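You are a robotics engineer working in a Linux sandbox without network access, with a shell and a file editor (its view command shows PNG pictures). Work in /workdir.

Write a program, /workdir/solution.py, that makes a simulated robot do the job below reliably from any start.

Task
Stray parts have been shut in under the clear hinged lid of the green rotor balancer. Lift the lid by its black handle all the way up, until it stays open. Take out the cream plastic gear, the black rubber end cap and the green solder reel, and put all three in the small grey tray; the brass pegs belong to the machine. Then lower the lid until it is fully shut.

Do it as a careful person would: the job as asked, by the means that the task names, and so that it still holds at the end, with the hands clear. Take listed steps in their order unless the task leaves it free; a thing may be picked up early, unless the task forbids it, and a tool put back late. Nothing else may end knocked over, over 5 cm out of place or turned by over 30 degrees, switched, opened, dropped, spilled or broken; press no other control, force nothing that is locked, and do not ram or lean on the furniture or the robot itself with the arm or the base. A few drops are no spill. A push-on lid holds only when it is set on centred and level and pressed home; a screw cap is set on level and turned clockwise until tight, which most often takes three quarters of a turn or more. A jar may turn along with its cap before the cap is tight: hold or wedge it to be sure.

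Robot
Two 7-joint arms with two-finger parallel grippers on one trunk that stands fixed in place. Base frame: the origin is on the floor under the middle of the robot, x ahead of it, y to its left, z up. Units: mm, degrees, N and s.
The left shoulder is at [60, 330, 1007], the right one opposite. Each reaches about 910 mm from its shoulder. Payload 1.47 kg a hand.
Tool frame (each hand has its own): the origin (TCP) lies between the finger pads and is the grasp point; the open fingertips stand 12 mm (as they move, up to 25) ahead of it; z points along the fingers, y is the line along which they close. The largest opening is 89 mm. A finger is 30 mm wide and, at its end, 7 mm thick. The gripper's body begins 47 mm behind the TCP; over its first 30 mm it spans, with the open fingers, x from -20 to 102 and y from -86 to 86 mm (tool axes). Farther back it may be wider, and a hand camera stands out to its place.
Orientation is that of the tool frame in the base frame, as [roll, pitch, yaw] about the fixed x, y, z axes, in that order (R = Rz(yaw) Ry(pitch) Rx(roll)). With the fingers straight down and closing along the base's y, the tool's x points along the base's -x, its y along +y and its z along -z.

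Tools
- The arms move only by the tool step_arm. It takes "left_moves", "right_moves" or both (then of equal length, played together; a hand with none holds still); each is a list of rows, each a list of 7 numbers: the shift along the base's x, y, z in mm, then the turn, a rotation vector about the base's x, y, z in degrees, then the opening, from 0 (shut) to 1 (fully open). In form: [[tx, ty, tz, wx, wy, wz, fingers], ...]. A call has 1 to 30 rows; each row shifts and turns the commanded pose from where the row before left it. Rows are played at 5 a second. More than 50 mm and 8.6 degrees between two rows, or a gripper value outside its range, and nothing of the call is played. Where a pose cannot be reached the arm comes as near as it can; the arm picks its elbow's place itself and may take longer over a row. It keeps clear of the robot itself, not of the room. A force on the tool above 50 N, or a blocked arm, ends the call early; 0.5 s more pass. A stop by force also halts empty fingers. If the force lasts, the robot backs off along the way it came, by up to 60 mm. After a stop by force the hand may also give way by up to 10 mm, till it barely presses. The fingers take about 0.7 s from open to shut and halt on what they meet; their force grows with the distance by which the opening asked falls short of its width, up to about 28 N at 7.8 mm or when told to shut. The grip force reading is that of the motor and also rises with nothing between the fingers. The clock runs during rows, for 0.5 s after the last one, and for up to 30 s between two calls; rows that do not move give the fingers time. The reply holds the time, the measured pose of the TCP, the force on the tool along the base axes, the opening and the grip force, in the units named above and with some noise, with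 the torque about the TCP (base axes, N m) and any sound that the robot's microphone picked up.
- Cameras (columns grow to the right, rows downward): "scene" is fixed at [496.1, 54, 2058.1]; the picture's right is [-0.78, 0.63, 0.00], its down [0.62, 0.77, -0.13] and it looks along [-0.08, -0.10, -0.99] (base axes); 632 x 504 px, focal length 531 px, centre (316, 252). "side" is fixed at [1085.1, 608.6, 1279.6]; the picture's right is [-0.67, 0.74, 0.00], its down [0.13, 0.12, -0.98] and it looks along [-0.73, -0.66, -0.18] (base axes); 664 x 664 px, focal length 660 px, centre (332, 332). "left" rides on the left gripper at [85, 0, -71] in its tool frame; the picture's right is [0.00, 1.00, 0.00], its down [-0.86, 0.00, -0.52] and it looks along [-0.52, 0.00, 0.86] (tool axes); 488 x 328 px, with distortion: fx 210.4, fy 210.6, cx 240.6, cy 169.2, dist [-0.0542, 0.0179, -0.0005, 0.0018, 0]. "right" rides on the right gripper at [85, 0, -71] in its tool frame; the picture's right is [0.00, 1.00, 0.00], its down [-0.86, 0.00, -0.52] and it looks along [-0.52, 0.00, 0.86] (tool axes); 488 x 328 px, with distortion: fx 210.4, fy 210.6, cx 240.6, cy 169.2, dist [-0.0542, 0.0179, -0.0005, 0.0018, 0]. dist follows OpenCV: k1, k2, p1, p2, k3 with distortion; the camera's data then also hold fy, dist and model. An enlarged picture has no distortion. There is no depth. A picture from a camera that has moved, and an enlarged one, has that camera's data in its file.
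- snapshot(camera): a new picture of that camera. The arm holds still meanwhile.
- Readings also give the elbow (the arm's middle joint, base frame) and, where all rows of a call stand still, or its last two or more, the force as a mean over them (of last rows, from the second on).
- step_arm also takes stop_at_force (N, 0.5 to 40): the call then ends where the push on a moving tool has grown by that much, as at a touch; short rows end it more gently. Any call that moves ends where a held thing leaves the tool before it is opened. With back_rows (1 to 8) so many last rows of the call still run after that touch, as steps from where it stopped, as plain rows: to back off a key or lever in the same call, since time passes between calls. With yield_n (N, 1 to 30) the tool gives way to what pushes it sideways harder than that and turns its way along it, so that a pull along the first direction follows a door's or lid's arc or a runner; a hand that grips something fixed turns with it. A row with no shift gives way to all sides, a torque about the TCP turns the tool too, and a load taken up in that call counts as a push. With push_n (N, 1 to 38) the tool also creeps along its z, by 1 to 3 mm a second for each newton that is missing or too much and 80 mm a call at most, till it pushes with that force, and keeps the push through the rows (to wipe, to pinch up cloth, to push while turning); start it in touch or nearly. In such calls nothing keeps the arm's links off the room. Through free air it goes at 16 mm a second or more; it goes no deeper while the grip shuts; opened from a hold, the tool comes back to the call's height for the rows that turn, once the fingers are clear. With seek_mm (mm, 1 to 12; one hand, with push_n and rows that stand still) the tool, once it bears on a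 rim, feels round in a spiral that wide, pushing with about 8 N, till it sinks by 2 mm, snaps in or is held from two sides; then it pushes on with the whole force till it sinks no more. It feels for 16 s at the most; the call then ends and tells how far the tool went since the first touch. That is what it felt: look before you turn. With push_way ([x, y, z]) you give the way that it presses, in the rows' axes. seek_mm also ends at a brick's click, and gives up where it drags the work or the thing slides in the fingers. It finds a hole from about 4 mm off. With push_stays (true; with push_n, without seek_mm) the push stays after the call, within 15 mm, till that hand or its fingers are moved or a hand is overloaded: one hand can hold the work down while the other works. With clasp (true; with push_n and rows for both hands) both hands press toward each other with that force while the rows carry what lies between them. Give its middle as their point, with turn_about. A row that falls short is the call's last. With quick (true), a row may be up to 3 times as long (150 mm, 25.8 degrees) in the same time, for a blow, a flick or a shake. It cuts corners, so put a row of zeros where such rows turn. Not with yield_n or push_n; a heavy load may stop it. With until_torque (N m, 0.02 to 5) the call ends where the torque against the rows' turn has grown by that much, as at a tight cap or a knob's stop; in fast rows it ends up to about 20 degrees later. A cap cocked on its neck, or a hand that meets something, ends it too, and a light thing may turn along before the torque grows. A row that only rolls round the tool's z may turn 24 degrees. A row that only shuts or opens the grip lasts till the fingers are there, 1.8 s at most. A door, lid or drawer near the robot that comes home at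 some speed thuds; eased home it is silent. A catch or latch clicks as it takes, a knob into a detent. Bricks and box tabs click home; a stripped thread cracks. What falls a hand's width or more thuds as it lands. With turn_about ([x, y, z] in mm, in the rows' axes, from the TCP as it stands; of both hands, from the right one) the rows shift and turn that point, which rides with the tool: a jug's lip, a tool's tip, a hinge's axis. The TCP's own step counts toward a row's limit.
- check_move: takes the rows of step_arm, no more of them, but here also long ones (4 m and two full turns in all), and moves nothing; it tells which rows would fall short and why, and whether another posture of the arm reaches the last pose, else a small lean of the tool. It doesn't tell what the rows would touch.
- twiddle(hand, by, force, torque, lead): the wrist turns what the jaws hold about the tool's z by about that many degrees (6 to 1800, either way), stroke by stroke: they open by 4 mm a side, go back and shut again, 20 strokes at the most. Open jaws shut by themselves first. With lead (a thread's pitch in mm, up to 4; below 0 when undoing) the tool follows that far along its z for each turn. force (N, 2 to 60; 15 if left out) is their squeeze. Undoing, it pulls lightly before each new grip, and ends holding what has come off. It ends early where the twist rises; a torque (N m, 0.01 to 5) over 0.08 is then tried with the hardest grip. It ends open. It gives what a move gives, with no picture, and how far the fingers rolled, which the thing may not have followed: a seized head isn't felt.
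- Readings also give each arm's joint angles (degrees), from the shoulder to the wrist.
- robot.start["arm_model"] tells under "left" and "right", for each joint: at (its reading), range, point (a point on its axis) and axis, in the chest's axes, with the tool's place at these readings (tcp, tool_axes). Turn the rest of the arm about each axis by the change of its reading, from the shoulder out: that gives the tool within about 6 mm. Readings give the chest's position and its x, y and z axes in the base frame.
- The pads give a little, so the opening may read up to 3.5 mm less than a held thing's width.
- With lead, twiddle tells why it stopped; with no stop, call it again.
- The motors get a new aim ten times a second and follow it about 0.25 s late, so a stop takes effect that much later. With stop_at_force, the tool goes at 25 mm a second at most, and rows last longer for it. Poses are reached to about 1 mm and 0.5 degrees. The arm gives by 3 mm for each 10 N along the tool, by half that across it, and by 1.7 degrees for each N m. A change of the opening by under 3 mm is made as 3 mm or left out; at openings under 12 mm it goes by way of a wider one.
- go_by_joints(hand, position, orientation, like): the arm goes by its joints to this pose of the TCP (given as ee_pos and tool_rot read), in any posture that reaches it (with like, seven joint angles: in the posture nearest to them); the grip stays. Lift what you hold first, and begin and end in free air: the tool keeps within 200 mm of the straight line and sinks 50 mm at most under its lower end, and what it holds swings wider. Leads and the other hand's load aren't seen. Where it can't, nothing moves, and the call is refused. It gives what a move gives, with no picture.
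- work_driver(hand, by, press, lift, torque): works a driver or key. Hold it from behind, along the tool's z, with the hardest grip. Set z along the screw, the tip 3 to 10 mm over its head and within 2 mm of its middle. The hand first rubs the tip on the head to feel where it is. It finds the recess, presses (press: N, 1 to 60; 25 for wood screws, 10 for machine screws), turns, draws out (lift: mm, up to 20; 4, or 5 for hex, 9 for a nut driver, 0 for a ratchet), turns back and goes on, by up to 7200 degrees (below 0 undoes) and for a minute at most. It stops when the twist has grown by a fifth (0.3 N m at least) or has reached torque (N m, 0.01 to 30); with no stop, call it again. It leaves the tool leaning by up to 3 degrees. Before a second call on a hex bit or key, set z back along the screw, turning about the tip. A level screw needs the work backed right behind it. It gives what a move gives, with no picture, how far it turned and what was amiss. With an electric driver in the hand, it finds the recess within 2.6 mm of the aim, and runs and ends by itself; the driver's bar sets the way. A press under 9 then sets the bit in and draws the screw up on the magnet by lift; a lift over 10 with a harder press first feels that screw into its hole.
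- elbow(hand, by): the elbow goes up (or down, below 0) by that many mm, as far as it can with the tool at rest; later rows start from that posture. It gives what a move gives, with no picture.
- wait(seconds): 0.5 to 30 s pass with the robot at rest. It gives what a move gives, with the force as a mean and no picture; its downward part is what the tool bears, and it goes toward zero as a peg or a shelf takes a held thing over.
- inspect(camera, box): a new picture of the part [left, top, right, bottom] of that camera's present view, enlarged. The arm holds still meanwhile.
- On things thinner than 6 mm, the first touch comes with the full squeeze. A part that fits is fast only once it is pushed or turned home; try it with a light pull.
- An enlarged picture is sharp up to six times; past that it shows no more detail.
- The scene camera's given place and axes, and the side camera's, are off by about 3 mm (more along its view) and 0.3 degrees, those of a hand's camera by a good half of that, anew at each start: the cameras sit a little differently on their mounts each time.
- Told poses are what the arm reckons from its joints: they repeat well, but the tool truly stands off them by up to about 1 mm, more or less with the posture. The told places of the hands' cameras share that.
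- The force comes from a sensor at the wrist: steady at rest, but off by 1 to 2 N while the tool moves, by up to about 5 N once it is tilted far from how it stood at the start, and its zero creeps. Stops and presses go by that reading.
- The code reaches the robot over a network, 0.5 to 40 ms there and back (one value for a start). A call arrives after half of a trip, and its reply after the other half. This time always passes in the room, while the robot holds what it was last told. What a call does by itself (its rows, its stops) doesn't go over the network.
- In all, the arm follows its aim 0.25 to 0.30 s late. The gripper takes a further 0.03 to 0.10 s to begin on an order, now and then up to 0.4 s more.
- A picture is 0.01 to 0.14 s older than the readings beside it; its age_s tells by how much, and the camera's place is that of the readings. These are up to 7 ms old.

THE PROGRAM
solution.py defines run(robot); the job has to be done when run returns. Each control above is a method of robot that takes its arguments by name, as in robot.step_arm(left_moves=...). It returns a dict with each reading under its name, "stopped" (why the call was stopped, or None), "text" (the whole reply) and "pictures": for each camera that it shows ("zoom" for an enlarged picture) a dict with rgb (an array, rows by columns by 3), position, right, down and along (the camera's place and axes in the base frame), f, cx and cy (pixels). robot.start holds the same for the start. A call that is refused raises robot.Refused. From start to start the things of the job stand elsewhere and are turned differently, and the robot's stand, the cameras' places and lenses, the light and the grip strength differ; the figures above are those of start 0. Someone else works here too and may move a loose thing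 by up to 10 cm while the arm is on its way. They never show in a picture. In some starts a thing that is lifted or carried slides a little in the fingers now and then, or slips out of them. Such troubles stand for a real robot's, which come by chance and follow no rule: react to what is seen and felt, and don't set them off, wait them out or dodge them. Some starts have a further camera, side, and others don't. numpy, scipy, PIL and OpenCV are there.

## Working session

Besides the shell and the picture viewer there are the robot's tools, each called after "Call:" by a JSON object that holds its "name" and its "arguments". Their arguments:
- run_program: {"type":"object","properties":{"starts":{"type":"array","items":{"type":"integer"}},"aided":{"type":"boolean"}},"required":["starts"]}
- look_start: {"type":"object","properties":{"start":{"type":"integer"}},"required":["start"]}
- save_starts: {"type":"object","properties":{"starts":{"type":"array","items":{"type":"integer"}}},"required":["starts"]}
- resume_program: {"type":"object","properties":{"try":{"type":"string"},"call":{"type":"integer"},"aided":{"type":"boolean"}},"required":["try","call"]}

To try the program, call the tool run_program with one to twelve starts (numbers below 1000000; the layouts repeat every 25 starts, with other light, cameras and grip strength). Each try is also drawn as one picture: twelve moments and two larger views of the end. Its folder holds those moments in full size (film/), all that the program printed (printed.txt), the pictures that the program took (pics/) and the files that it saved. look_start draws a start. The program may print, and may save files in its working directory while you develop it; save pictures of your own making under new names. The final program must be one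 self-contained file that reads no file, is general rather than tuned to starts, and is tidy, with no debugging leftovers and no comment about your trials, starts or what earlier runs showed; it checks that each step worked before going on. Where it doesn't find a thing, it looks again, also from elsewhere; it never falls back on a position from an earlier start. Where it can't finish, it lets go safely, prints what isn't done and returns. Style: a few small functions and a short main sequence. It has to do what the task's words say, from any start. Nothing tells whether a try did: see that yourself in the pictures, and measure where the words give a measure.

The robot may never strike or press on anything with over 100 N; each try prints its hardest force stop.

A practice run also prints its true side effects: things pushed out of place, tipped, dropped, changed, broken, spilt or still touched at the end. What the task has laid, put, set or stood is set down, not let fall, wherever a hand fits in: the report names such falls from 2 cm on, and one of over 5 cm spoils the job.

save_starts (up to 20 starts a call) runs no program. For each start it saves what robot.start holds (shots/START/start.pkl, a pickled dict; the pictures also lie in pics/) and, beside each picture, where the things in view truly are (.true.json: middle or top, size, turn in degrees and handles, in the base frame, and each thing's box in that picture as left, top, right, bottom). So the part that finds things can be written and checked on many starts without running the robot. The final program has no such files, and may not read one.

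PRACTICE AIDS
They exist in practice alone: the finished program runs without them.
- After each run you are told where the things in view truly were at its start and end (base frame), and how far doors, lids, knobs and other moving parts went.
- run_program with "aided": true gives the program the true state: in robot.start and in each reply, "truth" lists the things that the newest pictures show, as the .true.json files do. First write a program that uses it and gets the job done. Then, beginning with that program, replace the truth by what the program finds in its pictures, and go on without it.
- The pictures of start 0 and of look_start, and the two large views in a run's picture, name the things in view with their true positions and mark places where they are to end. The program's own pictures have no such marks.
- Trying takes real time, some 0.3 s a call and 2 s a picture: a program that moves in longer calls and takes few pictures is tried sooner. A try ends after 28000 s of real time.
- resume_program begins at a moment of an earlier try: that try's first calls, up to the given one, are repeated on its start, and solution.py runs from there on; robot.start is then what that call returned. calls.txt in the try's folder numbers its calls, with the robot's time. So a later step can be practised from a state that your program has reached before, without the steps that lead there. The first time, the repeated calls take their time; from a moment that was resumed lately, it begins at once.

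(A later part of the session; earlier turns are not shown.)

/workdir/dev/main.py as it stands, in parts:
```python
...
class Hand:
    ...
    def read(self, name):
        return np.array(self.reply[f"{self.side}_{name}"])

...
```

```bash
cd /workdir && ls dev runs && wc -l dev/main.py dev/spy.py && sed -n 1,330p dev/main.py
```

```text
dev:
aided.py
base.py
core.py
core2.py
data.py
geo.py
kin.py
m1.png
m2.png
main.py
mont.py
off.py
prof.py
rect.py
show.py
spy.py
summ.py
test_parts.py
test_plan.py
vision.py
zs.py

runs:
002_start5
003_start10
004_start10
005_start10
006_start10
007_start10
008_start8
009_start0
009_start1
009_start10
009_start12
009_start5
009_start6
  653 dev/main.py
   55 dev/spy.py
  708 total
"""Open the rotor balancer's lid, put the stray parts in the tray and shut the lid again."""
import itertools
from collections import namedtuple

import cv2
import numpy as np
from scipy.ndimage import map_coordinates
from scipy.spatial.transform import Rotation

X, Y, Z = np.eye(3)

# Sizes are in mm and places in the machine's frame: its origin is on the bench under the
# middle of the shut lid's handle, x points toward the hinge and z up.
BAR, BAR_LENGTH, BAR_RADIUS = np.array([0, 0, 105.]), 114, 6
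LIP, HINGE, WIDE_OPEN = np.array([40, 0, 53.]), np.array([434, 0, 216.]), 95
DISC, PEG_CIRCLE, HUB_RADIUS = np.array([218, 0, 66.]), 95, 11
TRAY_HALF, TRAY_CORNER, TRAY_BAND, TRAY_RIM, TRAY_FLOOR = np.array([101, 76.]), 30, 10.5, 50, 4
PARTS = ("gear", "cap", "reel")
SIZES = {"gear": (23.5, 12), "cap": (12.5, 18), "reel": (27.5, 30), "pegs": (6, 20)}  # radius, height
BENCH_HEIGHT, TRAVEL_HEIGHT = 800, 150

# How much a pixel's lightness, greenness and warmth speak for a thing rather than its background.
TONES = {"handle": (-2, -10, 0), "tray": (4, -10, 0), "pegs": (0, 0, 3),
         "gear": (8, 0, 42), "cap": (-2.5, -1, 0), "reel": (0, 8, 0)}
SURE = 0.52

# An upright prism with a rounded rectangle for its outline; hollow if it has a wall.
Solid = namedtuple("Solid", "x y half_x half_y top bottom yaw corner wall", defaults=(0, 0, 0, 0))
BENCH = Solid(160, 200, 260, 400, 0)
FLOORS = [Solid(240, 0, 200, 180, 50), Solid(*DISC[:2], 128, 128, DISC[2], corner=128)]
FIXED = FLOORS + [
    Solid(245, 171, 193, 9, 100), Solid(245, -171, 193, 9, 100),  # side walls
    Solid(420, 171, 20, 9, 220), Solid(420, -171, 20, 9, 220),  # hinge posts
    Solid(380, 178, 65, 5, 700, 205), Solid(380, -178, 65, 5, 700, 205), Solid(445, 0, 20, 180, 700),  # open lid
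    Solid(240, -330, 165, 128, 195), Solid(420, 372, 140, 108, 150), Solid(178, 640, 140, 140, 50),  # neighbours
]
LOOKOUTS = [DISC, (80, 330, 0), (50, 0, 50), (30, 200, 0), (200, 250, 0), (40, 450, 0), (-20, -100, 0)]


class Trouble(Exception):
    """A step did not work, and trying again did not help."""


# ---------------------------------------------------------------- geometry

def turn(x=0, y=0, z=0):
    return Rotation.from_euler("xyz", np.stack(np.broadcast_arrays(x, y, z), -1), degrees=True).as_matrix()


def unit(v):
    return v / np.linalg.norm(v, axis=-1, keepdims=True)


def heading_of(v):
    return np.degrees(np.arctan2(v[1], v[0]))


def span(low, high, step):
    return np.linspace(low, high, int(np.ceil(abs(high - low) / step)) + 1)


def grid(*axes):
    return np.stack(np.meshgrid(*axes, indexing="ij"), -1).reshape(-1, len(axes))


def ring(count):
    return turn(z=np.arange(count) * 360 / count) @ X


def downward(heading, tilt, roll=0):
    """Tool axes with the fingers down, leaning toward the heading, the camera on top."""
    return turn(180 + roll, -tilt, heading)


def backed(pose, by):
    return pose[0] - by * pose[1][:, 2], pose[1]


def raised(pose, by):
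    return pose[0] + by * Z, pose[1]


def outline(points, solid):
    """Distance, seen from above, from the solid's outline; below zero inside it."""
    c, s = np.cos(np.radians(solid.yaw)), np.sin(np.radians(solid.yaw))
    x, y = points[..., 0] - solid.x, points[..., 1] - solid.y
    u = abs(c * x + s * y) - solid.half_x + solid.corner
    v = abs(c * y - s * x) - solid.half_y + solid.corner
    return np.hypot(u.clip(0), v.clip(0)) + np.maximum(u, v).clip(None, 0) - solid.corner


def distance(points, solids):
    nearest = np.full(points.shape[:-1], np.inf)
    for solid in solids:
        flat = outline(points, solid)
        if solid.wall:
            flat = abs(flat + solid.wall / 2) - solid.wall / 2
        high = np.maximum(points[..., 2] - solid.top, solid.bottom - points[..., 2])
        nearest = np.minimum(nearest, np.hypot(flat.clip(0), high.clip(0)) + np.maximum(flat, high).clip(None, 0))
    return nearest


def fingertip(gap):
    """How far the fingertips stand ahead of the tool's origin."""
    return np.interp(gap, [0, 35, 60, 89], [25.5, 25, 21.5, 12.5])


def finger_shape(gap):
    """Points on both fingers and their links, in tool axes."""
    tip, y = fingertip(gap), gap / 2
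    knuckle = [0, np.interp(gap, [0, 35, 89], [54, 69, 86]), np.interp(gap, [0, 35, 89], [-38, -46, -68])]
    link = np.linspace([0, y + 18, tip - 42], knuckle, 6)
    finger = np.r_[grid(span(-15, 15, 5), [y, y + 7], [tip, tip - 8, tip - 18, tip - 30]),
                   grid([-8, 0, 8], [y + 13.5], [tip - 8, tip - 18, tip - 30, tip - 40]), link + 8 * X, link - 8 * X]
    return np.array([finger, finger * [1, -1, 1]])


def clearance(points, axes, gap, solids):
    """The room that the hand has at each of these poses; its body wants 6 mm more than its fingers."""
    body = np.r_[grid([-20, 0, 20], span(-51, 51, 17), [-47, -80]), grid([-55], [-17, 17], [-85, -125]),
                 grid([78, 95, 110], [-15, 15], [-66, -95]), grid([-40, 0, 40], [-45, 0, 45], [-150, -210, -280])]
    shape = np.concatenate([*finger_shape(gap), body])
    return (distance(points[:, None] + shape @ axes.transpose(0, 2, 1), solids) - 6 * (shape[:, 2] < -46)).min(1)


# ---------------------------------------------------------------- the arm

class Hand:
    """One arm with its camera. A pose is (point, axes) in the frame that origin and axes give."""

    def __init__(self, robot, side):
        self.robot, self.side, self.reply = robot, side, robot.start
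        self.origin, self.axes, self.lens_offset = np.zeros(3), np.eye(3), np.zeros(3)
        self.opening = 89
        model = robot.start["arm_model"][side]
        joints, bend = np.array(model["point"]), np.array(model["axis"][3])
        self.base = joints[1] + robot.start["chest position"]
        self.length = sum(np.linalg.norm(np.cross(joints[3] - joints[i], bend)) for i in (1, 4))
        wrist = np.array(model["tool_axes"]) @ (joints[4] - model["tcp"])
        self.wrist_back, self.wrist_aside = -wrist[2], np.hypot(*wrist[:2])

    def read(self, name):
        return np.array(self.reply[f"{self.side}_{name}"])

    def local(self, point):
        return (point - self.origin) @ self.axes

    @property
    def pose(self):
        return self.local(self.read("ee_pos")), self.axes.T @ turn(*self.read("tool_rot"))

    @property
    def shoulder(self):
        return self.local(self.base)

    @property
    def gap(self):
        return float(self.read("finger_gap"))

    @property
    def holds(self):
        return self.opening == 0 and self.gap > 2.5

    def slack(self, point, axes):
        """By how much the arm is longer than these poses need."""
        flange = point - self.wrist_back * axes[..., 2] - self.shoulder
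        along = (flange * axes[..., 2]).sum(-1)
        aside = np.linalg.norm(np.cross(flange, axes[..., 2]), axis=-1)
        return self.length - np.hypot(along, aside - self.wrist_aside)

    def play(self, steps, **guard):
        """Play the steps and come to rest; tell whether nothing stopped them."""
        rows = [[*map(float, step), self.opening / 89] for step in [*steps, np.zeros(6), np.zeros(6)]]
        for first in range(0, len(rows), 30):
            self.reply = self.robot.step_arm(**{f"{self.side}_moves": rows[first:first + 30]}, **guard)
            if self.reply["stopped"]:
                self.reply = self.robot.wait(seconds=0.5)
                return False
        return True

    def move(self, *poses, step=35, start=None, **guard):
        steps = []
        for (p, a), (q, b) in itertools.pairwise([start or self.pose, *poses]):
            spin = Rotation.from_matrix(b @ a.T).as_rotvec(degrees=True)
            count = int(max(np.linalg.norm(q - p) / step, np.linalg.norm(spin) / 7)) + 1
            steps += [np.r_[self.axes @ (q - p), self.axes @ spin] / count] * count
        return self.play(steps, **guard)

    def grip(self, opening):
        self.opening = min(float(opening), 89)
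        self.play([np.zeros(6)])

    def look(self, target, radius):
        """An enlarged view of what lies round the target."""
        wide = View(self, self.robot.snapshot(camera=self.side)["pictures"][self.side])
        corners = wide.project(target + radius * np.array([[-1.5, -1, 0], [1.5, 1, 0]]) @ wide.axes.T)
        box = np.clip(corners, 0, wide.tones.shape[1::-1]).astype(int)
        if (box[1] - box[0]).min() < 30:
            box = np.array([(0, 0), wide.tones.shape[1::-1]])
        return View(self, self.robot.inspect(camera=self.side, box=box.ravel().tolist())["pictures"]["zoom"])


# ---------------------------------------------------------------- seeing

class View:
    """A picture from a hand's camera, without the pixels that the fingers and their load hide."""

    def __init__(self, hand, picture):
        point, axes = hand.pose
        self.eye = hand.local(picture["position"]) + axes @ hand.lens_offset
        self.axes = hand.axes.T @ np.c_[picture["right"], picture["down"], picture["along"]]
        self.focal, self.middle = picture["f"], np.array([picture["cx"], picture["cy"]]) - 0.5
        red, green, blue = np.log(cv2.GaussianBlur(np.float32(picture["rgb"]), (0, 0), 0.9) + 12).transpose(2, 0, 1)
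        self.tones = np.dstack([(red + green + blue) / 3, green - (red + blue) / 2, red - blue])
        hidden = np.zeros(red.shape, np.uint8)
        load = [ring(12) * (hand.gap / 2 + 4) + 10 * Z] if hand.holds else []
        for block in [*finger_shape(hand.gap), *load]:
            cv2.fillConvexPoly(hidden, cv2.convexHull(np.int32(self.project(point + block @ axes.T))), 1)
        self.tones[hidden > 0] = np.nan

    def project(self, points):
        local = (points - self.eye) @ self.axes
        return self.middle + self.focal * local[..., :2] / local[..., 2:].clip(1)

    def match(self, thing, edges, normals, margin):
        """Up to 1: how clearly and evenly the thing's colour ends at these edges; -1 if too few are in view."""
        pixels = self.project(np.array([edges - margin * normals, edges + margin * normals]))
        inside, outside = map_coordinates(self.tones @ TONES[thing], pixels.T[::-1], order=1, cval=np.nan).T
        step = np.ma.masked_invalid(np.tanh(inside - outside))
        return np.where(step.mask.mean(-1) < 0.4, (step.mean(-1) - step.std(-1) / 2).filled(-1), -1)


def search(score, guess, reach, step):
    """The values within reach of the guess that score best on ever finer grids, and their score."""
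    step = np.array(step, float)
    tries = guess + grid(*(span(-r, r, s) for r, s in zip(reach, step)))
    for margin in (4.5, 3, 2, 1.3, 1):
        scores = np.concatenate([score(some, margin) for some in np.array_split(tries, len(tries) // 5000 + 1)])
        best = tries[np.argsort(-scores)[:20]]
        step /= 2
        nudges = grid(*([-s, 0, s] for s in step * np.sign(reach)))
        tries = np.unique(np.concatenate(best[:, None] + nudges), axis=0)
    return best[0], score(best[:1], 3)[0]


def handle_match(view, middles, axes, margin):
    """Match the sides of the bar and its posts, and the bar's ends."""
    back = axes.transpose(0, 2, 1)
    core = middles[:, None] + np.r_[grid([0], span(-40, 40, 16), [0]), grid([14, 26], [-51, 51], [0])] @ back
    sides = unit(np.cross(np.repeat([Y, X], [6, 4], 0) @ back, core - view.eye))
    ends = np.array([Y, Y, -Y, -Y]) @ back
    edges = [core + BAR_RADIUS * sides, core - BAR_RADIUS * sides, middles[:, None] + BAR_LENGTH / 2 * ends]
    return view.match("handle", np.concatenate(edges, 1), np.concatenate([sides, -sides, ends], 1), margin)


def tray_match(view, tries, margin):
    """Match both edges of the rim, for tries of (x, y, yaw)."""
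    sides, corners = np.repeat(ring(4), 5, 0), ring(8)[1::2]
    core = np.r_[sides + np.cross(Z, sides) * np.tile(span(-1, 1, 0.5), 4)[:, None], np.sign(corners)]
    core, normals = core * [*(TRAY_HALF - TRAY_CORNER), 0] + TRAY_RIM * Z, np.r_[sides, corners]
    edges = np.r_[core + TRAY_CORNER * normals, core + (TRAY_CORNER - TRAY_BAND) * normals]
    back = turn(z=-tries[:, 2])
    return view.match("tray", tries[:, None] * [1, 1, 0] + edges @ back, np.r_[normals, -normals] @ back, margin)


def round_match(view, thing, feet, margin):
    """Match the silhouettes of upright cylinders, for tries of one or more feet each."""
    (radius, height), normals = SIZES[thing], np.tile(ring(24), (feet.shape[1], 1))
    edges = np.repeat(feet, 24, 1) + radius * normals
    edges[..., 2] += height * (((view.eye - edges) * normals).sum(-1) < 0)
    if thing == "gear":
        edges = np.concatenate([edges, feet + HUB_RADIUS * ring(12) + height * Z], 1)
        normals = np.r_[normals, -ring(12)]
    return view.match(thing, edges, normals, margin)


def peg_feet(angles):
    return DISC + PEG_CIRCLE * ring(3) @ turn(z=-angles)


def post(foot, radius, height):
    return Solid(*foot[:2], radius, radius, foot[2] + height, corner=radius)


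class Scene:
    """Where things were last seen, and which of them have been seen since anything was touched."""

    def __init__(self):
        self.places = {name: DISC for name in PARTS} | {"tray": np.array(LOOKOUTS[1])}
        self.trays, self.pegs, self.parts, self.fresh = [], [], {}, set()

    def solids(self, without):
        return FIXED + self.trays + self.pegs + [solid for name, solid in self.parts.items() if name != without]

    def in_tray(self, name):
        return outline(self.places[name], self.trays[0]) < -TRAY_BAND

    def resting(self, places):
        """The points on the surfaces under these places."""
        heights = [solid.top * (outline(places, solid) < 0) for solid in FLOORS]
        heights += [TRAY_FLOOR * (outline(places, tray) < 0) for tray in self.trays]
        return np.c_[places, np.max(heights, 0)]

    def part_match(self, view, name, places, margin):
        feet = self.resting(places)[:, None]
        sight = feet + SIZES[name][1] * Z + unit(view.eye - feet) * span(0, 200, 20)[:, None]
        possible = (distance(sight, FIXED + self.trays).min(1) > 2) & (outline(places, BENCH) < 0)
        return np.where(possible, round_match(view, name, feet, margin), -1)

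    def notice(self, view, spot):
        """Take in whatever the view shows round the spot."""
        (x, y, yaw), score = search(lambda t, m: tray_match(view, t, m), spot * [1, 1, 0], [200, 200, 90], [8, 8, 6])
        if score > SURE:
            self.places["tray"] = np.array([x, y, 0])
            self.trays = [Solid(x, y, *TRAY_HALF, TRAY_RIM, yaw=yaw, corner=TRAY_CORNER, wall=14)]
            self.fresh.add("tray")
        (angle,), score = search(lambda t, m: round_match(view, "pegs", peg_feet(t[:, 0]), m), [0], [60], [2])
        if score > SURE / 2:
            self.pegs = [post(foot, SIZES["pegs"][0] + 1.5, SIZES["pegs"][1] + 1) for foot in peg_feet(angle)]
        for name in PARTS:
            place, score = search(lambda t, m: self.part_match(view, name, t, m), spot[:2], [280, 280], [5, 5])
            if score > SURE:
                self.places[name] = self.resting(place[None])[0]
                self.parts[name] = post(self.places[name], SIZES[name][0] + 0.5, SIZES[name][1] + 3)
                self.fresh.add(name)


def find_machine(hand):
    """Set the hand's frame on the machine. Views from four sides also tell how the lens sits on the hand."""
    def sight(spot, radius, reach):
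```

```bash
cd /workdir && sed -n 331,800p dev/main.py
```

```text
        view = hand.look(spot, radius)
        found, score = search(lambda t, m: handle_match(view, t[:, :3], turn(z=t[:, 3]), m),
                              np.r_[spot, 0], reach, [6, 8, 12, 6])
        return view, found, score

    for y in (-100, 150, -350):
        spot = np.array([450, y, BENCH_HEIGHT]) + BAR
        hand.move((spot + [-120, 0, 320], downward(180, 0)))
        _, found, score = sight(spot, 200, [200, 300, 0, 24])
        if score > SURE:
            break
    else:
        raise Trouble("the lid's handle is nowhere to be seen")
    hand.origin, hand.axes = found[:3] - BAR, turn(z=found[3])
    equations, yaws = [np.eye(3, 7, 3) / 4], []
    for angles in ((180, 0), (90, 0), (0, 25), (90, 0, -45)):
        hand.move(backed((BAR, downward(*angles)), 150))
        view, found, score = sight(BAR, 75, [24, 24, 24, 6])
        if score > SURE:
            ray = unit(found[:3] - view.eye)
            equations.append((np.eye(3) - np.outer(ray, ray)) @ np.c_[np.eye(3), -hand.pose[1], view.eye])
            yaws.append(found[3])
    if len(yaws) < 3:
        raise Trouble("the lid's handle can't be made out from close by")
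    equations = np.concatenate(equations)
    middle, hand.lens_offset = np.linalg.lstsq(equations[:, :6], equations[:, 6], rcond=None)[0].reshape(2, 3)
    hand.origin, hand.axes = hand.origin + hand.axes @ (middle - BAR), hand.axes @ turn(z=np.mean(yaws))


# ---------------------------------------------------------------- the lid

def on_lid(point, angle):
    return HINGE + turn(y=angle) @ (point - HINGE)


def lid_pose(point, angle, pitch, short):
    """The tool pitched down, its jaws one above the other, this far short of a point of the lid."""
    return backed((on_lid(point, angle), turn(y=pitch) @ np.c_[Y, Z, X]), short)


def bar_grip(angle):
    return lid_pose(BAR - 22 * Y, angle, max(np.interp(angle, [0, 50, 85], [40, 25, 8]), angle - 78), 10)


def bar_push(angle):
    """Shut fingertips against the handle reach farther than a grip on it."""
    return lid_pose(BAR - 34 * Y, angle, np.interp(angle, [89, WIDE_OPEN], [8, -2]), fingertip(0) + BAR_RADIUS)


def lip_grip(angle):
    """The lid's front edge stays within reach where the handle does not."""
    return lid_pose(LIP - 22 * Y, angle, angle - 90, 6)


def farthest(hand, pose_at):
    return next((a for a in span(WIDE_OPEN + 1.5, 0, 0.1) if hand.slack(*pose_at(a)) > 1.5), 0)


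def swing(hand, pose_at, start, end, step, **guard):
    """Follow the lid's arc in stages, giving way to what pushes across it; tell about where it ended."""
    for a, b in itertools.pairwise(span(start, end, 8)):
        way, force = unit(pose_at(a + 0.1)[0] - pose_at(a)[0]), hand.read("wrist_force") @ hand.axes
        give = 0.12 * (force - way * (force @ way))
        path = [pose_at(angle) for angle in span(a, b, step)]
        path = [(point + give * i / (len(path) - 1), axes) for i, (point, axes) in enumerate(path)]
        if not hand.move(*path[1:], start=path[0], **guard) or (pose_at is not bar_push and not hand.holds):
            return min(span(a, b, 0.5), key=lambda angle: np.linalg.norm(pose_at(angle)[0] - hand.pose[0]))
    return end


def lid_angle(hand, about):
    """Look at the handle, which should be at about this angle, and tell how far open the lid is."""
    def match(tries, margin):
        axes = turn(y=tries[:, 0])
        return handle_match(view, HINGE + axes @ (BAR - HINGE) * tries[:, 1:], axes, margin)

    hand.opening = 89
    for back, radius in ((90, 90), (130, 300)):
        hand.move(backed(bar_grip(min(about, 90)), back))
        view = hand.look(on_lid(BAR, about), radius)
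        (angle, _), score = search(match, [WIDE_OPEN / 2, 1], [50, 0.006], [0.5, 0.006])
        if score > SURE:
            return angle
    raise Trouble("the lid's handle has gone out of sight")


def work_lid(hand, pose_at, start, end):
    """Move the lid, gently into its stop if the end lies that near one; tell the angle that it then has."""
    pushing = pose_at is bar_push
    start -= pushing
    hand.grip(0 if pushing else 26)
    hand.move(backed(pose_at(start), 45))
    if hand.move(pose_at(start), step=5, stop_at_force=7):
        hand.grip(0)
        if pushing or (hand.holds and hand.gap < 2 * BAR_RADIUS + 3):
            near = np.clip(end, min(1.5, start), max(WIDE_OPEN - 1.5, start))
            start = swing(hand, pose_at, start, near, 2 if pose_at is bar_grip else 1)
            if start == near:
                start = swing(hand, pose_at, near, end, 0.2, stop_at_force=10)
    if not pushing:
        hand.grip(26)
    hand.move(backed(hand.pose, 50))
    return lid_angle(hand, np.clip(start, 0, WIDE_OPEN))


def grip_limit(hand):
    """The widest angle at which the handle can be held."""
    top = farthest(hand, bar_grip)
    return top if top > WIDE_OPEN + 0.5 else min(top - 1, 90)


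def open_lid(hand):
    angle, limit, end = 0, grip_limit(hand), farthest(hand, bar_push)
    for _ in range(5):
        if angle < limit - 2 or limit > WIDE_OPEN:
            angle = work_lid(hand, bar_grip, min(angle, WIDE_OPEN), limit)
        else:
            angle = work_lid(hand, bar_push, angle, end)
        if angle > min(end, WIDE_OPEN) - 1.2:
            return angle
    raise Trouble(f"the lid stays at {angle:.0f} degrees")


def shut_lid(hand, angle):
    angle, limit = lid_angle(hand, angle), grip_limit(hand)
    for _ in range(5):
        if angle > limit + 0.8:
            angle = work_lid(hand, lip_grip, angle, limit - 0.5)
        else:
            angle = work_lid(hand, bar_grip, angle, -1.5)
        if angle < 0.7:
            return
    raise Trouble(f"the lid stays open by {angle:.0f} degrees")


# ---------------------------------------------------------------- the parts

BEFORE_LID = np.array([60, -10, 480.]), bar_grip(50)[1]
GATE = np.array([120, 70, TRAVEL_HEIGHT + 10.]), downward(45, 28)


def hover(hand, point, axes):
    """Where the hand comes from, and looks from, on its way down to these poses."""
    rise = np.maximum(80, TRAVEL_HEIGHT - point[..., 2:])
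    return point + rise * Z - 35 * unit((point - hand.shoulder) * [1, 1, 0]), axes


def travel(hand, pose):
    """Go to a pose at travelling height or above, past the open lid's side where that is in the way."""
    point = hand.pose[0]
    way = [hover(hand, *hand.pose)] if point[2] < TRAVEL_HEIGHT - 10 else []
    if (point[1] > 130) != (pose[0][1] > 130) and max(point[0], pose[0][0]) > 170:
        way.append(GATE)
    return hand.move(*way, pose)


def locate(hand, scene, thing):
    """Make sure of a thing's place: look where it was, and then all round."""
    for tilt, spot in itertools.product((35, 55, 20), [scene.places[thing], *np.array(LOOKOUTS)]):
        if thing in scene.fresh:
            return
        travel(hand, backed((spot, downward(heading_of(spot - hand.shoulder) + 25, tilt)), 210 + 2 * abs(tilt - 35)))
        scene.notice(hand.look(spot, 160), spot)
    if thing not in scene.fresh:
        raise Trouble(f"the {thing} is nowhere to be seen")


def rise_from(foot):
    """How far the hand goes straight up and down over a thing, to clear what stands round it."""
    return 35 if foot[2] > TRAY_RIM - 1 else 62


def in_reach(hand, points, axes, rise):
    return np.minimum(hand.slack(points + rise * Z, axes), hand.slack(*hover(hand, points, axes))) > 6


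def plan_grasp(hand, scene, name):
    """The pose and opening that leave the fingers most room beside the part."""
    radius, foot = SIZES[name][0], scene.places[name]
    rolls = [-16, -8, 0, 8, 16] if name == "cap" else [0]
    swivel, tilt, roll, shift = grid(span(-100, 100, 8), span(5, 35, 5), rolls, [-5, 0, 5]).T
    heading = heading_of(foot - hand.shoulder) + swivel
    axes, tip = downward(heading, tilt, roll), fingertip(2 * radius)
    points = foot + turn(z=heading) @ X * (shift + 0.2 * tilt)[:, None] - tip * axes[:, :, 2]
    points[:, 2] = foot[2] + 2 - (axes[:, 2] @ grid([-15, 15], [-radius - 7, radius + 7], [tip]).T).min(1)
    cost = 0.012 * abs(swivel) + 0.06 * abs(tilt - 20) + 0.2 * abs(roll) + 0.2 * abs(shift)
    ok = in_reach(hand, points, axes, rise_from(foot))
    if not ok.any():
        raise Trouble(f"the {name} is out of reach")
    points, axes, spares = points[ok], axes[ok], (8, 5)
    solids = [solid for solid in scene.solids(name) if solid.top > foot[2] + 1]
    shut = clearance(points, axes, 2 * radius, solids)
    rooms = [np.minimum(shut, clearance(points, axes, 2 * (radius + s), solids)).clip(None, s - 1) for s in spares]
    which, i = divmod((rooms - cost[ok]).argmax(), len(points))
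    return (points[i], axes[i]), 2 * (radius + spares[which])


def plan_place(hand, scene, name, axes, held):
    """The pose that stands the part, whose foot is at held in the tool, in the tray and leaves room for more."""
    radius, middle = SIZES[name][0], scene.places["tray"]
    solids = [solid for solid in scene.solids(name) if outline(middle, solid) < 250]
    spots = middle + grid(span(-72, 72, 6), span(-48, 48, 6), [TRAY_FLOOR]) @ turn(z=-scene.trays[0].yaw)
    free = distance(spots, solids)
    index, swivel, lean = grid(np.flatnonzero(free > radius), span(-90, 90, 10), [0, 8, 16, 24]).T
    axes = turn(z=heading_of(middle - hand.shoulder) - heading_of(axes[:, 0]) + swivel) @ axes @ turn(y=lean)
    points = spots[index.astype(int)] - axes @ held
    ok = in_reach(hand, points, axes, rise_from(middle))
    if not ok.any():
        raise Trouble("the tray is out of reach")
    index, points, axes = index[ok].astype(int), points[ok], axes[ok]
    room = np.minimum(free[index] - radius, clearance(points, axes, 2 * radius + 8, solids)).clip(None, 6)
    roomy = spots[np.unique(index[(free[index] > 38) & (lean[ok] < 20)])]
    spared = (np.linalg.norm(spots[:, None] - roomy, axis=2) > radius + 42).sum(1)
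    i = (room + 6 * (spared / (spared.max() + 1))[index] - (0.006 * abs(swivel) + 0.12 * lean)[ok]).argmax()
    return points[i], axes[i]


def touch_down(hand, pose, rise):
    """Come down gently on the pose until something touches; tell how far above it that was."""
    if hand.move(raised(pose, rise), raised(pose, 6), step=5, stop_at_force=6):
        hand.move(raised(pose, -10), step=1, stop_at_force=3)
    return hand.pose[0][2] - pose[0][2]


def pick(hand, scene, name):
    """Take the part after a close look; tell the pose of the grasp, or None if it missed."""
    foot, (radius, _) = scene.places[name], SIZES[name]
    pose, _ = plan_grasp(hand, scene, name)
    travel(hand, hover(hand, *pose))
    scene.fresh.discard(name)
    scene.notice(hand.look(foot, 80), foot)
    if name not in scene.fresh or np.linalg.norm(scene.places[name] - foot) > 15:
        return None
    pose, hand.opening = plan_grasp(hand, scene, name)
    scene.fresh.clear()
    if travel(hand, hover(hand, *pose)) and touch_down(hand, pose, rise_from(foot)) < 3:
        hand.move(raised(hand.pose, 2.5 + fingertip(2 * radius) - fingertip(hand.gap)))
        opening = hand.opening
        hand.grip(0)
        pose = hand.pose
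        if radius < hand.gap < 2 * radius + 5 and hand.move(raised(pose, rise_from(foot)), step=10) and hand.holds:
            return pose
        hand.grip(opening)
    withdraw(hand, pose, rise_from(foot))
    return None


def withdraw(hand, pose, rise):
    hand.move(raised(pose, rise), step=12)
    if not hand.holds:
        hand.opening = 89
    hand.move(hover(hand, *pose))


def set_down(hand, name, pose, rise):
    """Stand the held part down at the pose and let go, unless something else is in the way."""
    if travel(hand, hover(hand, *pose)) and hand.holds:
        if touch_down(hand, pose, rise) < 15 and hand.holds:
            hand.move(raised(hand.pose, 1))
            hand.grip(2 * SIZES[name][0] + 8)
        withdraw(hand, pose, rise)


def put(hand, scene, name, grasp):
    """Put the held part in the tray, or else back where it was."""
    foot = scene.places[name]
    held = (foot - grasp[0]) @ grasp[1] * [1, 0, 1]
    scene.parts.pop(name)
    try:
        for _ in range(3):
            locate(hand, scene, "tray")
            if hand.holds:
                set_down(hand, name, plan_place(hand, scene, name, grasp[1], held), rise_from(scene.places["tray"]))
            scene.fresh.clear()
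            if not hand.holds:
                return
        raise Trouble(f"the {name} finds no place in the tray")
    except Trouble:
        set_down(hand, name, grasp, rise_from(foot))
        raise


def stow(hand, scene, name):
    """Work on the part until it is seen in the tray."""
    for attempt in range(7):
        hand.opening = 89
        locate(hand, scene, "tray")
        locate(hand, scene, name)
        if scene.in_tray(name):
            return
        grasp = attempt < 6 and pick(hand, scene, name)
        if grasp:
            put(hand, scene, name, grasp)
    raise Trouble(f"the {name} can't be taken hold of")


def clear_machine(hand):
    """Stow the parts and then check them all once more; tell what went wrong."""
    scene, troubles = Scene(), {}
    hand.move(BEFORE_LID)
    for name in PARTS * 2:
        try:
            stow(hand, scene, name)
            troubles.pop(name, None)
        except Trouble as trouble:
            troubles[name] = f"the {name} is not in the tray: {trouble}"
    travel(hand, GATE)
    hand.move(BEFORE_LID)
    return list(troubles.values())


def run(robot):
    idle, hand = Hand(robot, "left"), Hand(robot, "right")
    idle.move((idle.pose[0] + [-100, 250, 60], idle.pose[1]))
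    try:
        find_machine(hand)
        angle = open_lid(hand)
        for trouble in clear_machine(hand):
            print("Not done:", trouble)
        shut_lid(hand, angle)
        hand.move(raised(hand.pose, 100))
    except Trouble as trouble:
        print("Not done:", trouble)
```

```bash
cd /workdir && cat dev/spy.py dev/show.py dev/data.py dev/mont.py
```

```text
# ======== development logging ========
import pickle, builtins
np.set_printoptions(precision=1, suppress=True, linewidth=220)
TRUE, PICS, LOG = {}, [], open('log.txt', 'w')
NAMES = {"reel": "solder reel", "gear": "nylon planet gear", "cap": "axle end cap", "tray": "parts tray"}
def say(*a): builtins.print(*a, file=LOG, flush=True)
def note(reply):
    for t in reply.get('truth', []): TRUE[t['name']] = t
class Spy:
    def __init__(s, robot): s.r = robot; s.start = robot.start; s.Refused = robot.Refused; s.n = 0
    def __getattr__(s, n):
        def f(**k):
            r = getattr(s.r, n)(**k); note(r); s.n += 1
            if n == 'inspect': s.zoom = r['pictures']['zoom']
            extra = [l[:150] for l in r['text'].split('\n') if not l.startswith(('t:', 'left_', 'right_', 'chest', 'right joints', 'left joints')) and 'as much as was asked' not in l]
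            if n in ('step_arm', 'wait') and extra: say('   !', s.n, extra)
            return r
        return f
def state(hand):
    return f"#{hand.robot.n} t {hand.reply['t']} p {hand.pose[0]} F {hand.read('wrist_force')} gap {hand.gap} q {hand.read('joint angles').round().astype(int).tolist()} lid {TRUE.get('rotor balancer guard', {}).get('now')}"
def true(hand, n):
    t = TRUE.get(NAMES[n]); return (hand.local(np.array(t['centre'])), t.get('tilt')) if t else (np.full(3, np.nan), None)
HAND = []
def wrap(name):
    f = globals()[name]
    def g(hand, *a, **k):
        try: r = f(hand, *a, **k)
        except Trouble as e: say(name, 'TROUBLE', e, state(hand)); raise
        args = [getattr(x, '__name__', x) if not isinstance(x, float) else round(float(x), 1) for x in a if isinstance(x, (str, int, float)) or callable(x)]
        res = round(float(r), 1) if isinstance(r, (float, int)) else (r is not None)
        if name == 'find_machine' and TRUE: res = f"origin err {hand.origin - (np.array(TRUE['rotor balancer guard']['pivot']) - HINGE)} yaw {heading_of(hand.axes[:, 0]):.2f} lens {hand.lens_offset}"
        if name in ('pick', 'set_down'): res = f"{res} true {true(hand, [x for x in a if isinstance(x, str)][0])}"
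        say(name, args, '->', res, state(hand)); return r
    globals()[name] = g
for n in 'find_machine swing lid_angle pick touch_down set_down'.split(): wrap(n)
_look, _notice, _search, SC = Hand.look, Scene.notice, search, []
def search(*a):
    r = _search(*a); SC.append(round(float(r[1]), 2)); return r
def look(hand, target, radius):
    HAND[:] = [hand]
    if SC: say('   scores', SC); SC.clear()
    v = _look(hand, target, radius)
    PICS.append(dict(tag=f'r{radius}', pic=None, zoom=hand.robot.zoom, truth=dict(TRUE), pose=hand.pose, origin=hand.origin, axes=hand.axes, lens=hand.lens_offset, gap=hand.gap, holds=hand.holds, target=np.array(target)))
    return v
def notice(scene, view, spot):
    _notice(scene, view, spot); hand = HAND[0]
    say(f'   pic {len(PICS) - 1} #{hand.robot.n} at', spot, 'tray/pegs/gear/cap/reel', SC, *[f"{n} {scene.places[n]} err {(scene.places[n] - true(hand, n)[0])[:2]}" for n, s in zip(('tray', '', *PARTS), SC) if n and s > SURE]); SC.clear()
Hand.look, Scene.notice = look, notice
_run = run
def run(robot):
    note(robot.start)
    try: _run(Spy(robot))
    finally: say('   scores', SC); pickle.dump(PICS, open('pics.pkl', 'wb'))
import pickle,sys,glob,re; sys.path.insert(0,'/workdir/dev')
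from mont import mont
# usage: show.py cols scale regex which run...
cols,scale,rx,which=int(sys.argv[1]),float(sys.argv[2]),sys.argv[3],sys.argv[4]
ims=[];lab=[]
for r in sys.argv[5:]:
  for f in sorted(glob.glob(f'/workdir/runs/{r}*/pics.pkl')):
    for i,p in enumerate(pickle.load(open(f,'rb'))):
        if re.search(rx,p['tag']):
            q=p['zoom'] if which=='z' and p.get('zoom') else p['pic']
            ims.append(q['rgb']);lab.append(f"{f.split('/')[-2]} {i} {p['tag']}")
mont(ims,cols,'/workdir/dev/m1.png',scale,lab)
import pickle,glob,re,json,numpy as np
NAMES = {"reel": "solder reel", "gear": "nylon planet gear", "cap": "axle end cap"}
def pics(rx,runs='*'):
    for f in sorted(glob.glob(f'/workdir/runs/{runs}/pics.pkl')):
        for i,p in enumerate(pickle.load(open(f,'rb'))):
            if re.search(rx,p['tag']) and 'origin' in p and 'truth' in p:
                p['id']=f"{f.split('/')[-2]}:{i}:{p['tag']}"; yield p
def truth(n):
    t=json.load(open(f'/workdir/shots/{n}/pics/000_scene.true.json'))
    t=t if isinstance(t,list) else t.get('things',t)
    return {k['name']:k for k in t}
import sys
from PIL import Image, ImageDraw
def mont(files,cols,out,scale=1,labels=None):
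    ims=[Image.open(f).convert('RGB') if isinstance(f,str) else Image.fromarray(f) for f in files]
    w=int(max(i.width for i in ims)*scale);h=int(max(i.height for i in ims)*scale)
    rows=(len(ims)+cols-1)//cols
    M=Image.new('RGB',(w*cols,h*rows))
    for k,i in enumerate(ims):
        i=i.resize((int(i.width*scale),int(i.height*scale)),Image.LANCZOS)
        ImageDraw.Draw(i).text((3,3),str(labels[k]) if labels else str(k),fill=(255,0,0))
        M.paste(i,((k%cols)*w,(k//cols)*h))
    M.save(out)
if __name__=='__main__':
    mont(sys.argv[4:],int(sys.argv[2]),sys.argv[1],float(sys.argv[3]),sys.argv[4:])
```

```bash
cd /workdir && cat dev/main.py dev/spy.py > solution.py && python -c "import ast;ast.parse(open('solution.py').read())"
```

```text
(no output)
```

Call:
{"name": "run_program", "arguments": {"starts": [0], "aided": true}}

```text
start 0: the program ran to its end; ended at 267 s after 153 calls; force stops 0; side effects: none; picture: runs/010_start0/film.png
truly, at the start (base frame, mm): rotor balancer guard middle [580.0, -180.0, 983.0], turned to -0.0 degrees (shut 0.0, open 95.0); nylon planet gear middle [626.0, -162.0, 872.0], turned 164.0 degrees; parts tray middle [576.0, 151.0, 826.0], turned -52.0 degrees; axle end cap middle [664.0, -258.0, 878.0], turned 106.0 degrees; solder reel middle [589.0, -244.0, 881.0], turned -166.0 degrees; gauss meter probe arm middle [667.0, 450.0, 1096.0], turned to 75.0 degrees (shut 0.0, open 75.0); rotor balancer power switch middle [478.0, -429.0, 870.0], turned to -0.0 degrees (shut 0.0, open 90.0); rotor balancer start button middle [483.0, -505.0, 870.0], slid to -0.0 (shut 0.0, open 4.0)
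truly, at the end (base frame, mm): rotor balancer guard middle [580.0, -180.0, 983.0], turned to -0.0 degrees (shut 0.0, open 95.0); nylon planet gear middle [540.0, 191.0, 811.0], turned -89.0 degrees; parts tray middle [576.0, 151.0, 826.0], turned -52.0 degrees; axle end cap middle [580.0, 206.0, 818.0], turned 138.0 degrees; solder reel middle [569.0, 121.0, 820.0], turned -98.0 degrees; rotor balancer power switch middle [478.0, -429.0, 870.0], turned to -0.0 degrees (shut 0.0, open 90.0); rotor balancer spindle middle [610.0, -180.0, 860.0], turned to 0.4 degrees (shut 0.0, open 360.0); rotor balancer start button middle [483.0, -505.0, 870.0], slid to -0.0 (shut 0.0, open 4.0); magnetiser fire button middle [463.0, 661.0, 955.0], slid to -0.0 (shut 0.0, open 4.0); rotor bench rules drawer middle [473.0, -261.0, 686.0], slid to 0.0 (shut 0.0, open 332.0); magnetiser charge button middle [463.0, 727.0, 955.0], slid to -0.0 (shut 0.0, open 4.0)
truly, parts that move: rotor balancer guard turns from 0 (shut) to 95 (open) degrees: -0 at the start, -0 to 95 on the way, -0 at the end; gauss meter probe arm turns from 0 (shut) to 75 (open) degrees: 75 at the start, 75 to 75 on the way, 75 at the end; rotor balancer power switch turns from 0 (shut) to 90 (open) degrees: -0 at the start, -0 to -0 on the way, -0 at the end; rotor balancer start button slides from 0 (shut) to 4 (open) mm: -0 at the start, -0 to -0 on the way, -0 at the end; magnetiser fire button slides from 0 (shut) to 4 (open) mm: -0 at the start, -0 to -0 on the way, -0 at the end; magnetiser charge button slides from 0 (shut) to 4 (open) mm: -0 at the start, -0 to -0 on the way, -0 at the end; rotor balancer spindle turns from 0 (shut) to 360 (open) degrees: 0 at the start, 0 to 0.4 on the way, 0.4 at the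 end; rotor bench rules drawer slides from 0 (shut) to 332 (open) mm: 0 at the start, 0 to 0 on the way, 0 at the end
```

```bash
cd /workdir && cat runs/010_start0/log.txt | cut -c1-330; cat runs/010_start0/printed.txt
```

```text
   scores [0.98]
   scores [0.99]
   scores [1.0]
   scores [1.0]
find_machine [] -> origin err [ 0.6 -0.5  0.5] yaw -0.47 lens [1.1 0.9 0.5] #16 t 19.1 p [-105.8   -0.6  211.4] F [ 1.  -0.5 -0.2] gap 88.7 q [47, -74, 12, 172, -29, 56, -26] lid -0.0
swing ['bar_grip', 0, 93.5, 2] -> 93.5 #32 t 48.2 p [335.3 -19.5 657.9] F [-6.   1.1 -4.6] gap 11.2 q [27, 14, -18, 58, -13, 35, -72] lid 92.8
swing ['bar_grip', 93.5, 96.4, 0.2] -> 95.0 #34 t 52.5 p [352.5 -19.1 661.2] F [-3.6  0.1 -3. ] gap 11.2 q [22, 23, -16, 44, -7, 44, -76] lid 95.0
   scores [0.78]
lid_angle [95.0] -> 95.5 #39 t 57.0 p [224.7 -22.  670.6] F [ 1.1 -1.2 -0.4] gap 88.7 q [32, -11, -14, 86, -39, 31, -54] lid 95.0
   scores [0.92]
   pic 6 #43 at [ 80 330   0] tray/pegs/gear/cap/reel [0.86, -1.0, 0.18, 0.29, -1.0] tray [183. 333.   0.] err [2.3 0. ]
   pic 7 #46 at [218.   0.  66.] tray/pegs/gear/cap/reel [0.08, 0.87, 1.0, 0.96, 0.97] gear [235.5  20.   66. ] err [ 2.2 -0.4] cap [272.4 -76.9  66. ] err [ 0.3 -1.6] reel [198.  -62.8  66. ] err [ 1.  -0.9]
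   pic 8 #49 at [235.5  20.   66. ] tray/pegs/gear/cap/reel [0.1, -0.0, 1.0, 1.0, 0.83] gear [234.6  19.4  66. ] err [ 1.3 -1. ] cap [273.  -76.9  66. ] err [ 0.9 -1.6] reel [198.3 -63.1  66. ] err [ 1.4 -1.2]
touch_down [35] -> -4.2 #53 t 82.8 p [230.8  17.9  90.9] F [ 0.7 -0.2  0.4] gap 62.9 q [32, 16, -16, 118, 6, 27, 0] lid 95.0
pick ['gear'] -> True true (array([234.3,  19.4, 106.5]), 0) #56 t 87.4 p [230.2  18.4 131.3] F [ 0.8  0.  -0.1] gap 44.5 q [33, 12, -17, 115, 4, 33, 2] lid 95.0
   pic 9 #59 at [183. 333.   0.] tray/pegs/gear/cap/reel [0.83, -1.0, 0.27, 0.34, 0.19] tray [182.5 333.    0. ] err [1.8 0. ]
touch_down [62] -> 0.6 #63 t 105.8 p [146.8 368.9  34.5] F [-0.4 -0.2  0.6] gap 44.5 q [45, 52, -6, 65, 27, 60, -84] lid 95.0
set_down ['gear', 62] -> False true (array([144.4, 372.7,   9.5]), 1) #67 t 111.9 p [122.6 342.2 149.8] F [-0.4  0.   0.3] gap 88.3 q [45, 37, -6, 71, 24, 68, -81] lid 95.0
   pic 10 #70 at [182.5 333.    0. ] tray/pegs/gear/cap/reel [0.88, -1.0, 0.87, 0.32, 0.22] tray [183. 333.   0.] err [2.3 0. ] gear [145.3 373.3   4. ] err [0.9 0.6]
   pic 11 #73 at [273.  -76.9  66. ] tray/pegs/gear/cap/reel [0.11, 0.91, 0.14, 0.96, 0.99] cap [273.  -76.9  66. ] err [ 0.9 -1.6] reel [198.3 -62.2  66. ] err [ 1.4 -0.3]
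   pic 12 #76 at [273.  -76.9  66. ] tray/pegs/gear/cap/reel [0.05, -1.0, 0.41, 1.0, 0.12] cap [273.  -76.6  66. ] err [ 0.9 -1.3]
touch_down [35] -> -2.4 #80 t 135.1 p [269.  -76.6  94.4] F [ 0.3 -0.3  0.5] gap 41.2 q [24, 19, -18, 113, 8, 29, -1] lid 95.0
pick ['cap'] -> True true (array([273.1, -76.3, 113.5]), 0) #83 t 139.6 p [268.9 -76.3 133.1] F [ 0.5 -0.2  0.3] gap 17.3 q [25, 16, -19, 111, 6, 34, 0] lid 95.0
   pic 13 #86 at [183. 333.   0.] tray/pegs/gear/cap/reel [0.88, -1.0, 1.0, 0.33, -1.0] tray [183.  333.5   0. ] err [2.3 0.5] gear [145.8 373.6   4. ] err [1.4 0.9]
touch_down [62] -> 1.0 #90 t 158.1 p [180.4 385.7  36.3] F [ 0.2 -0.2  0.7] gap 17.3 q [61, 52, -21, 72, 16, 40, 7] lid 95.0
set_down ['cap', 62] -> False true (array([184.3, 388. ,  16.5]), 1) #94 t 164.3 p [156.2 360.5 149.1] F [ 0.3 -0.2  0.2] gap 88.7 q [64, 36, -23, 79, 12, 48, 8] lid 95.0
   pic 14 #97 at [183.  333.5   0. ] tray/pegs/gear/cap/reel [0.87, -1.0, 0.96, 0.91, -1.0] tray [183. 333.   0.] err [2.3 0. ] gear [144.9 373.8   4. ] err [0.5 1.1] cap [185.8 387.2   4. ] err [ 1.5 -0.8]
   pic 15 #100 at [198.3 -62.2  66. ] tray/pegs/gear/cap/reel [0.13, 0.94, 0.23, 0.31, 1.0] reel [199.6 -63.1  66. ] err [ 2.6 -1.2]
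   pic 16 #103 at [199.6 -63.1  66. ] tray/pegs/gear/cap/reel [0.03, -1.0, 0.07, 0.12, 0.99] reel [198.6 -63.1  66. ] err [ 1.7 -1.2]
touch_down [35] -> -4.7 #107 t 186.9 p [194.8 -60.4  89.3] F [ 0.6 -0.2  0.8] gap 70.9 q [-6, 10, 19, 124, -29, 34, 62] lid 95.0
pick ['reel'] -> True true (array([197. , -61.9, 115.5]), 0) #110 t 191.2 p [194.4 -60.8 130.5] F [ 0.7 -0.2 -1. ] gap 54.3 q [-7, 5, 20, 122, -23, 40, 56] lid 95.0
   pic 17 #113 at [183. 333.   0.] tray/pegs/gear/cap/reel [0.72, -1.0, 1.0, 0.91, 0.22] tray [183.  332.5   0. ] err [ 2.3 -0.5] gear [145.5 373.6   4. ] err [1.1 0.9] cap [185.8 387.1   4. ] err [ 1.5 -0.9]
touch_down [62] -> 0.8 #117 t 209.6 p [171.7 300.5  34.5] F [-0.2 -0.7  0.4] gap 54.3 q [40, 36, 2, 96, -1, 29, -1] lid 95.0
set_down ['reel', 62] -> False true (array([174. , 302.9,  19.5]), 1) #121 t 215.7 p [146.8 276.7 149.9] F [ 0.2 -0.3 -0.3] gap 88.3 q [39, 21, 2, 100, -1, 40, 0] lid 95.0
   pic 18 #124 at [183.  332.5   0. ] tray/pegs/gear/cap/reel [0.9, -1.0, 1.0, 0.91, 0.99] tray [183. 333.   0.] err [2.3 0. ] gear [145.8 373.8   4. ] err [1.4 1.1] cap [186.4 387.8   4. ] err [ 2.2 -0.2] reel [175.2 302.8   4. ] err [ 1.2 -0.1]
lid_angle [95.5] -> 95.5 #129 t 226.9 p [225.4 -22.1 670.6] F [ 0.9 -1.2 -0.5] gap 88.3 q [0, -11, 14, 87, -26, 28, -61] lid 95.0
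swing ['bar_grip', 95.5, 1.5, 2] -> 1.5 #145 t 257.0 p [ -9.7 -24.5 124.6] F [ 3.7 -1.1  2.5] gap 11.6 q [22, -43, -1, 173, -88, 17, 11] lid 1.8
swing ['bar_grip', 1.5, -1.5, 0.2] -> 0.0 #147 t 260.9 p [ -6.5 -24.7 111.3] F [ 1.7 -0.2 -0.1] gap 11.6 q [21, -38, -1, 172, -96, 17, 20] lid -0.0
   scores [0.92]
lid_angle [0.0] -> 0.1 #152 t 265.1 p [-76.4 -22.1 169.1] F [ 1.  -0.6 -0.3] gap 88.7 q [54, -77, -7, 181, -57, 54, -12] lid -0.0
   scores [0.72]
```

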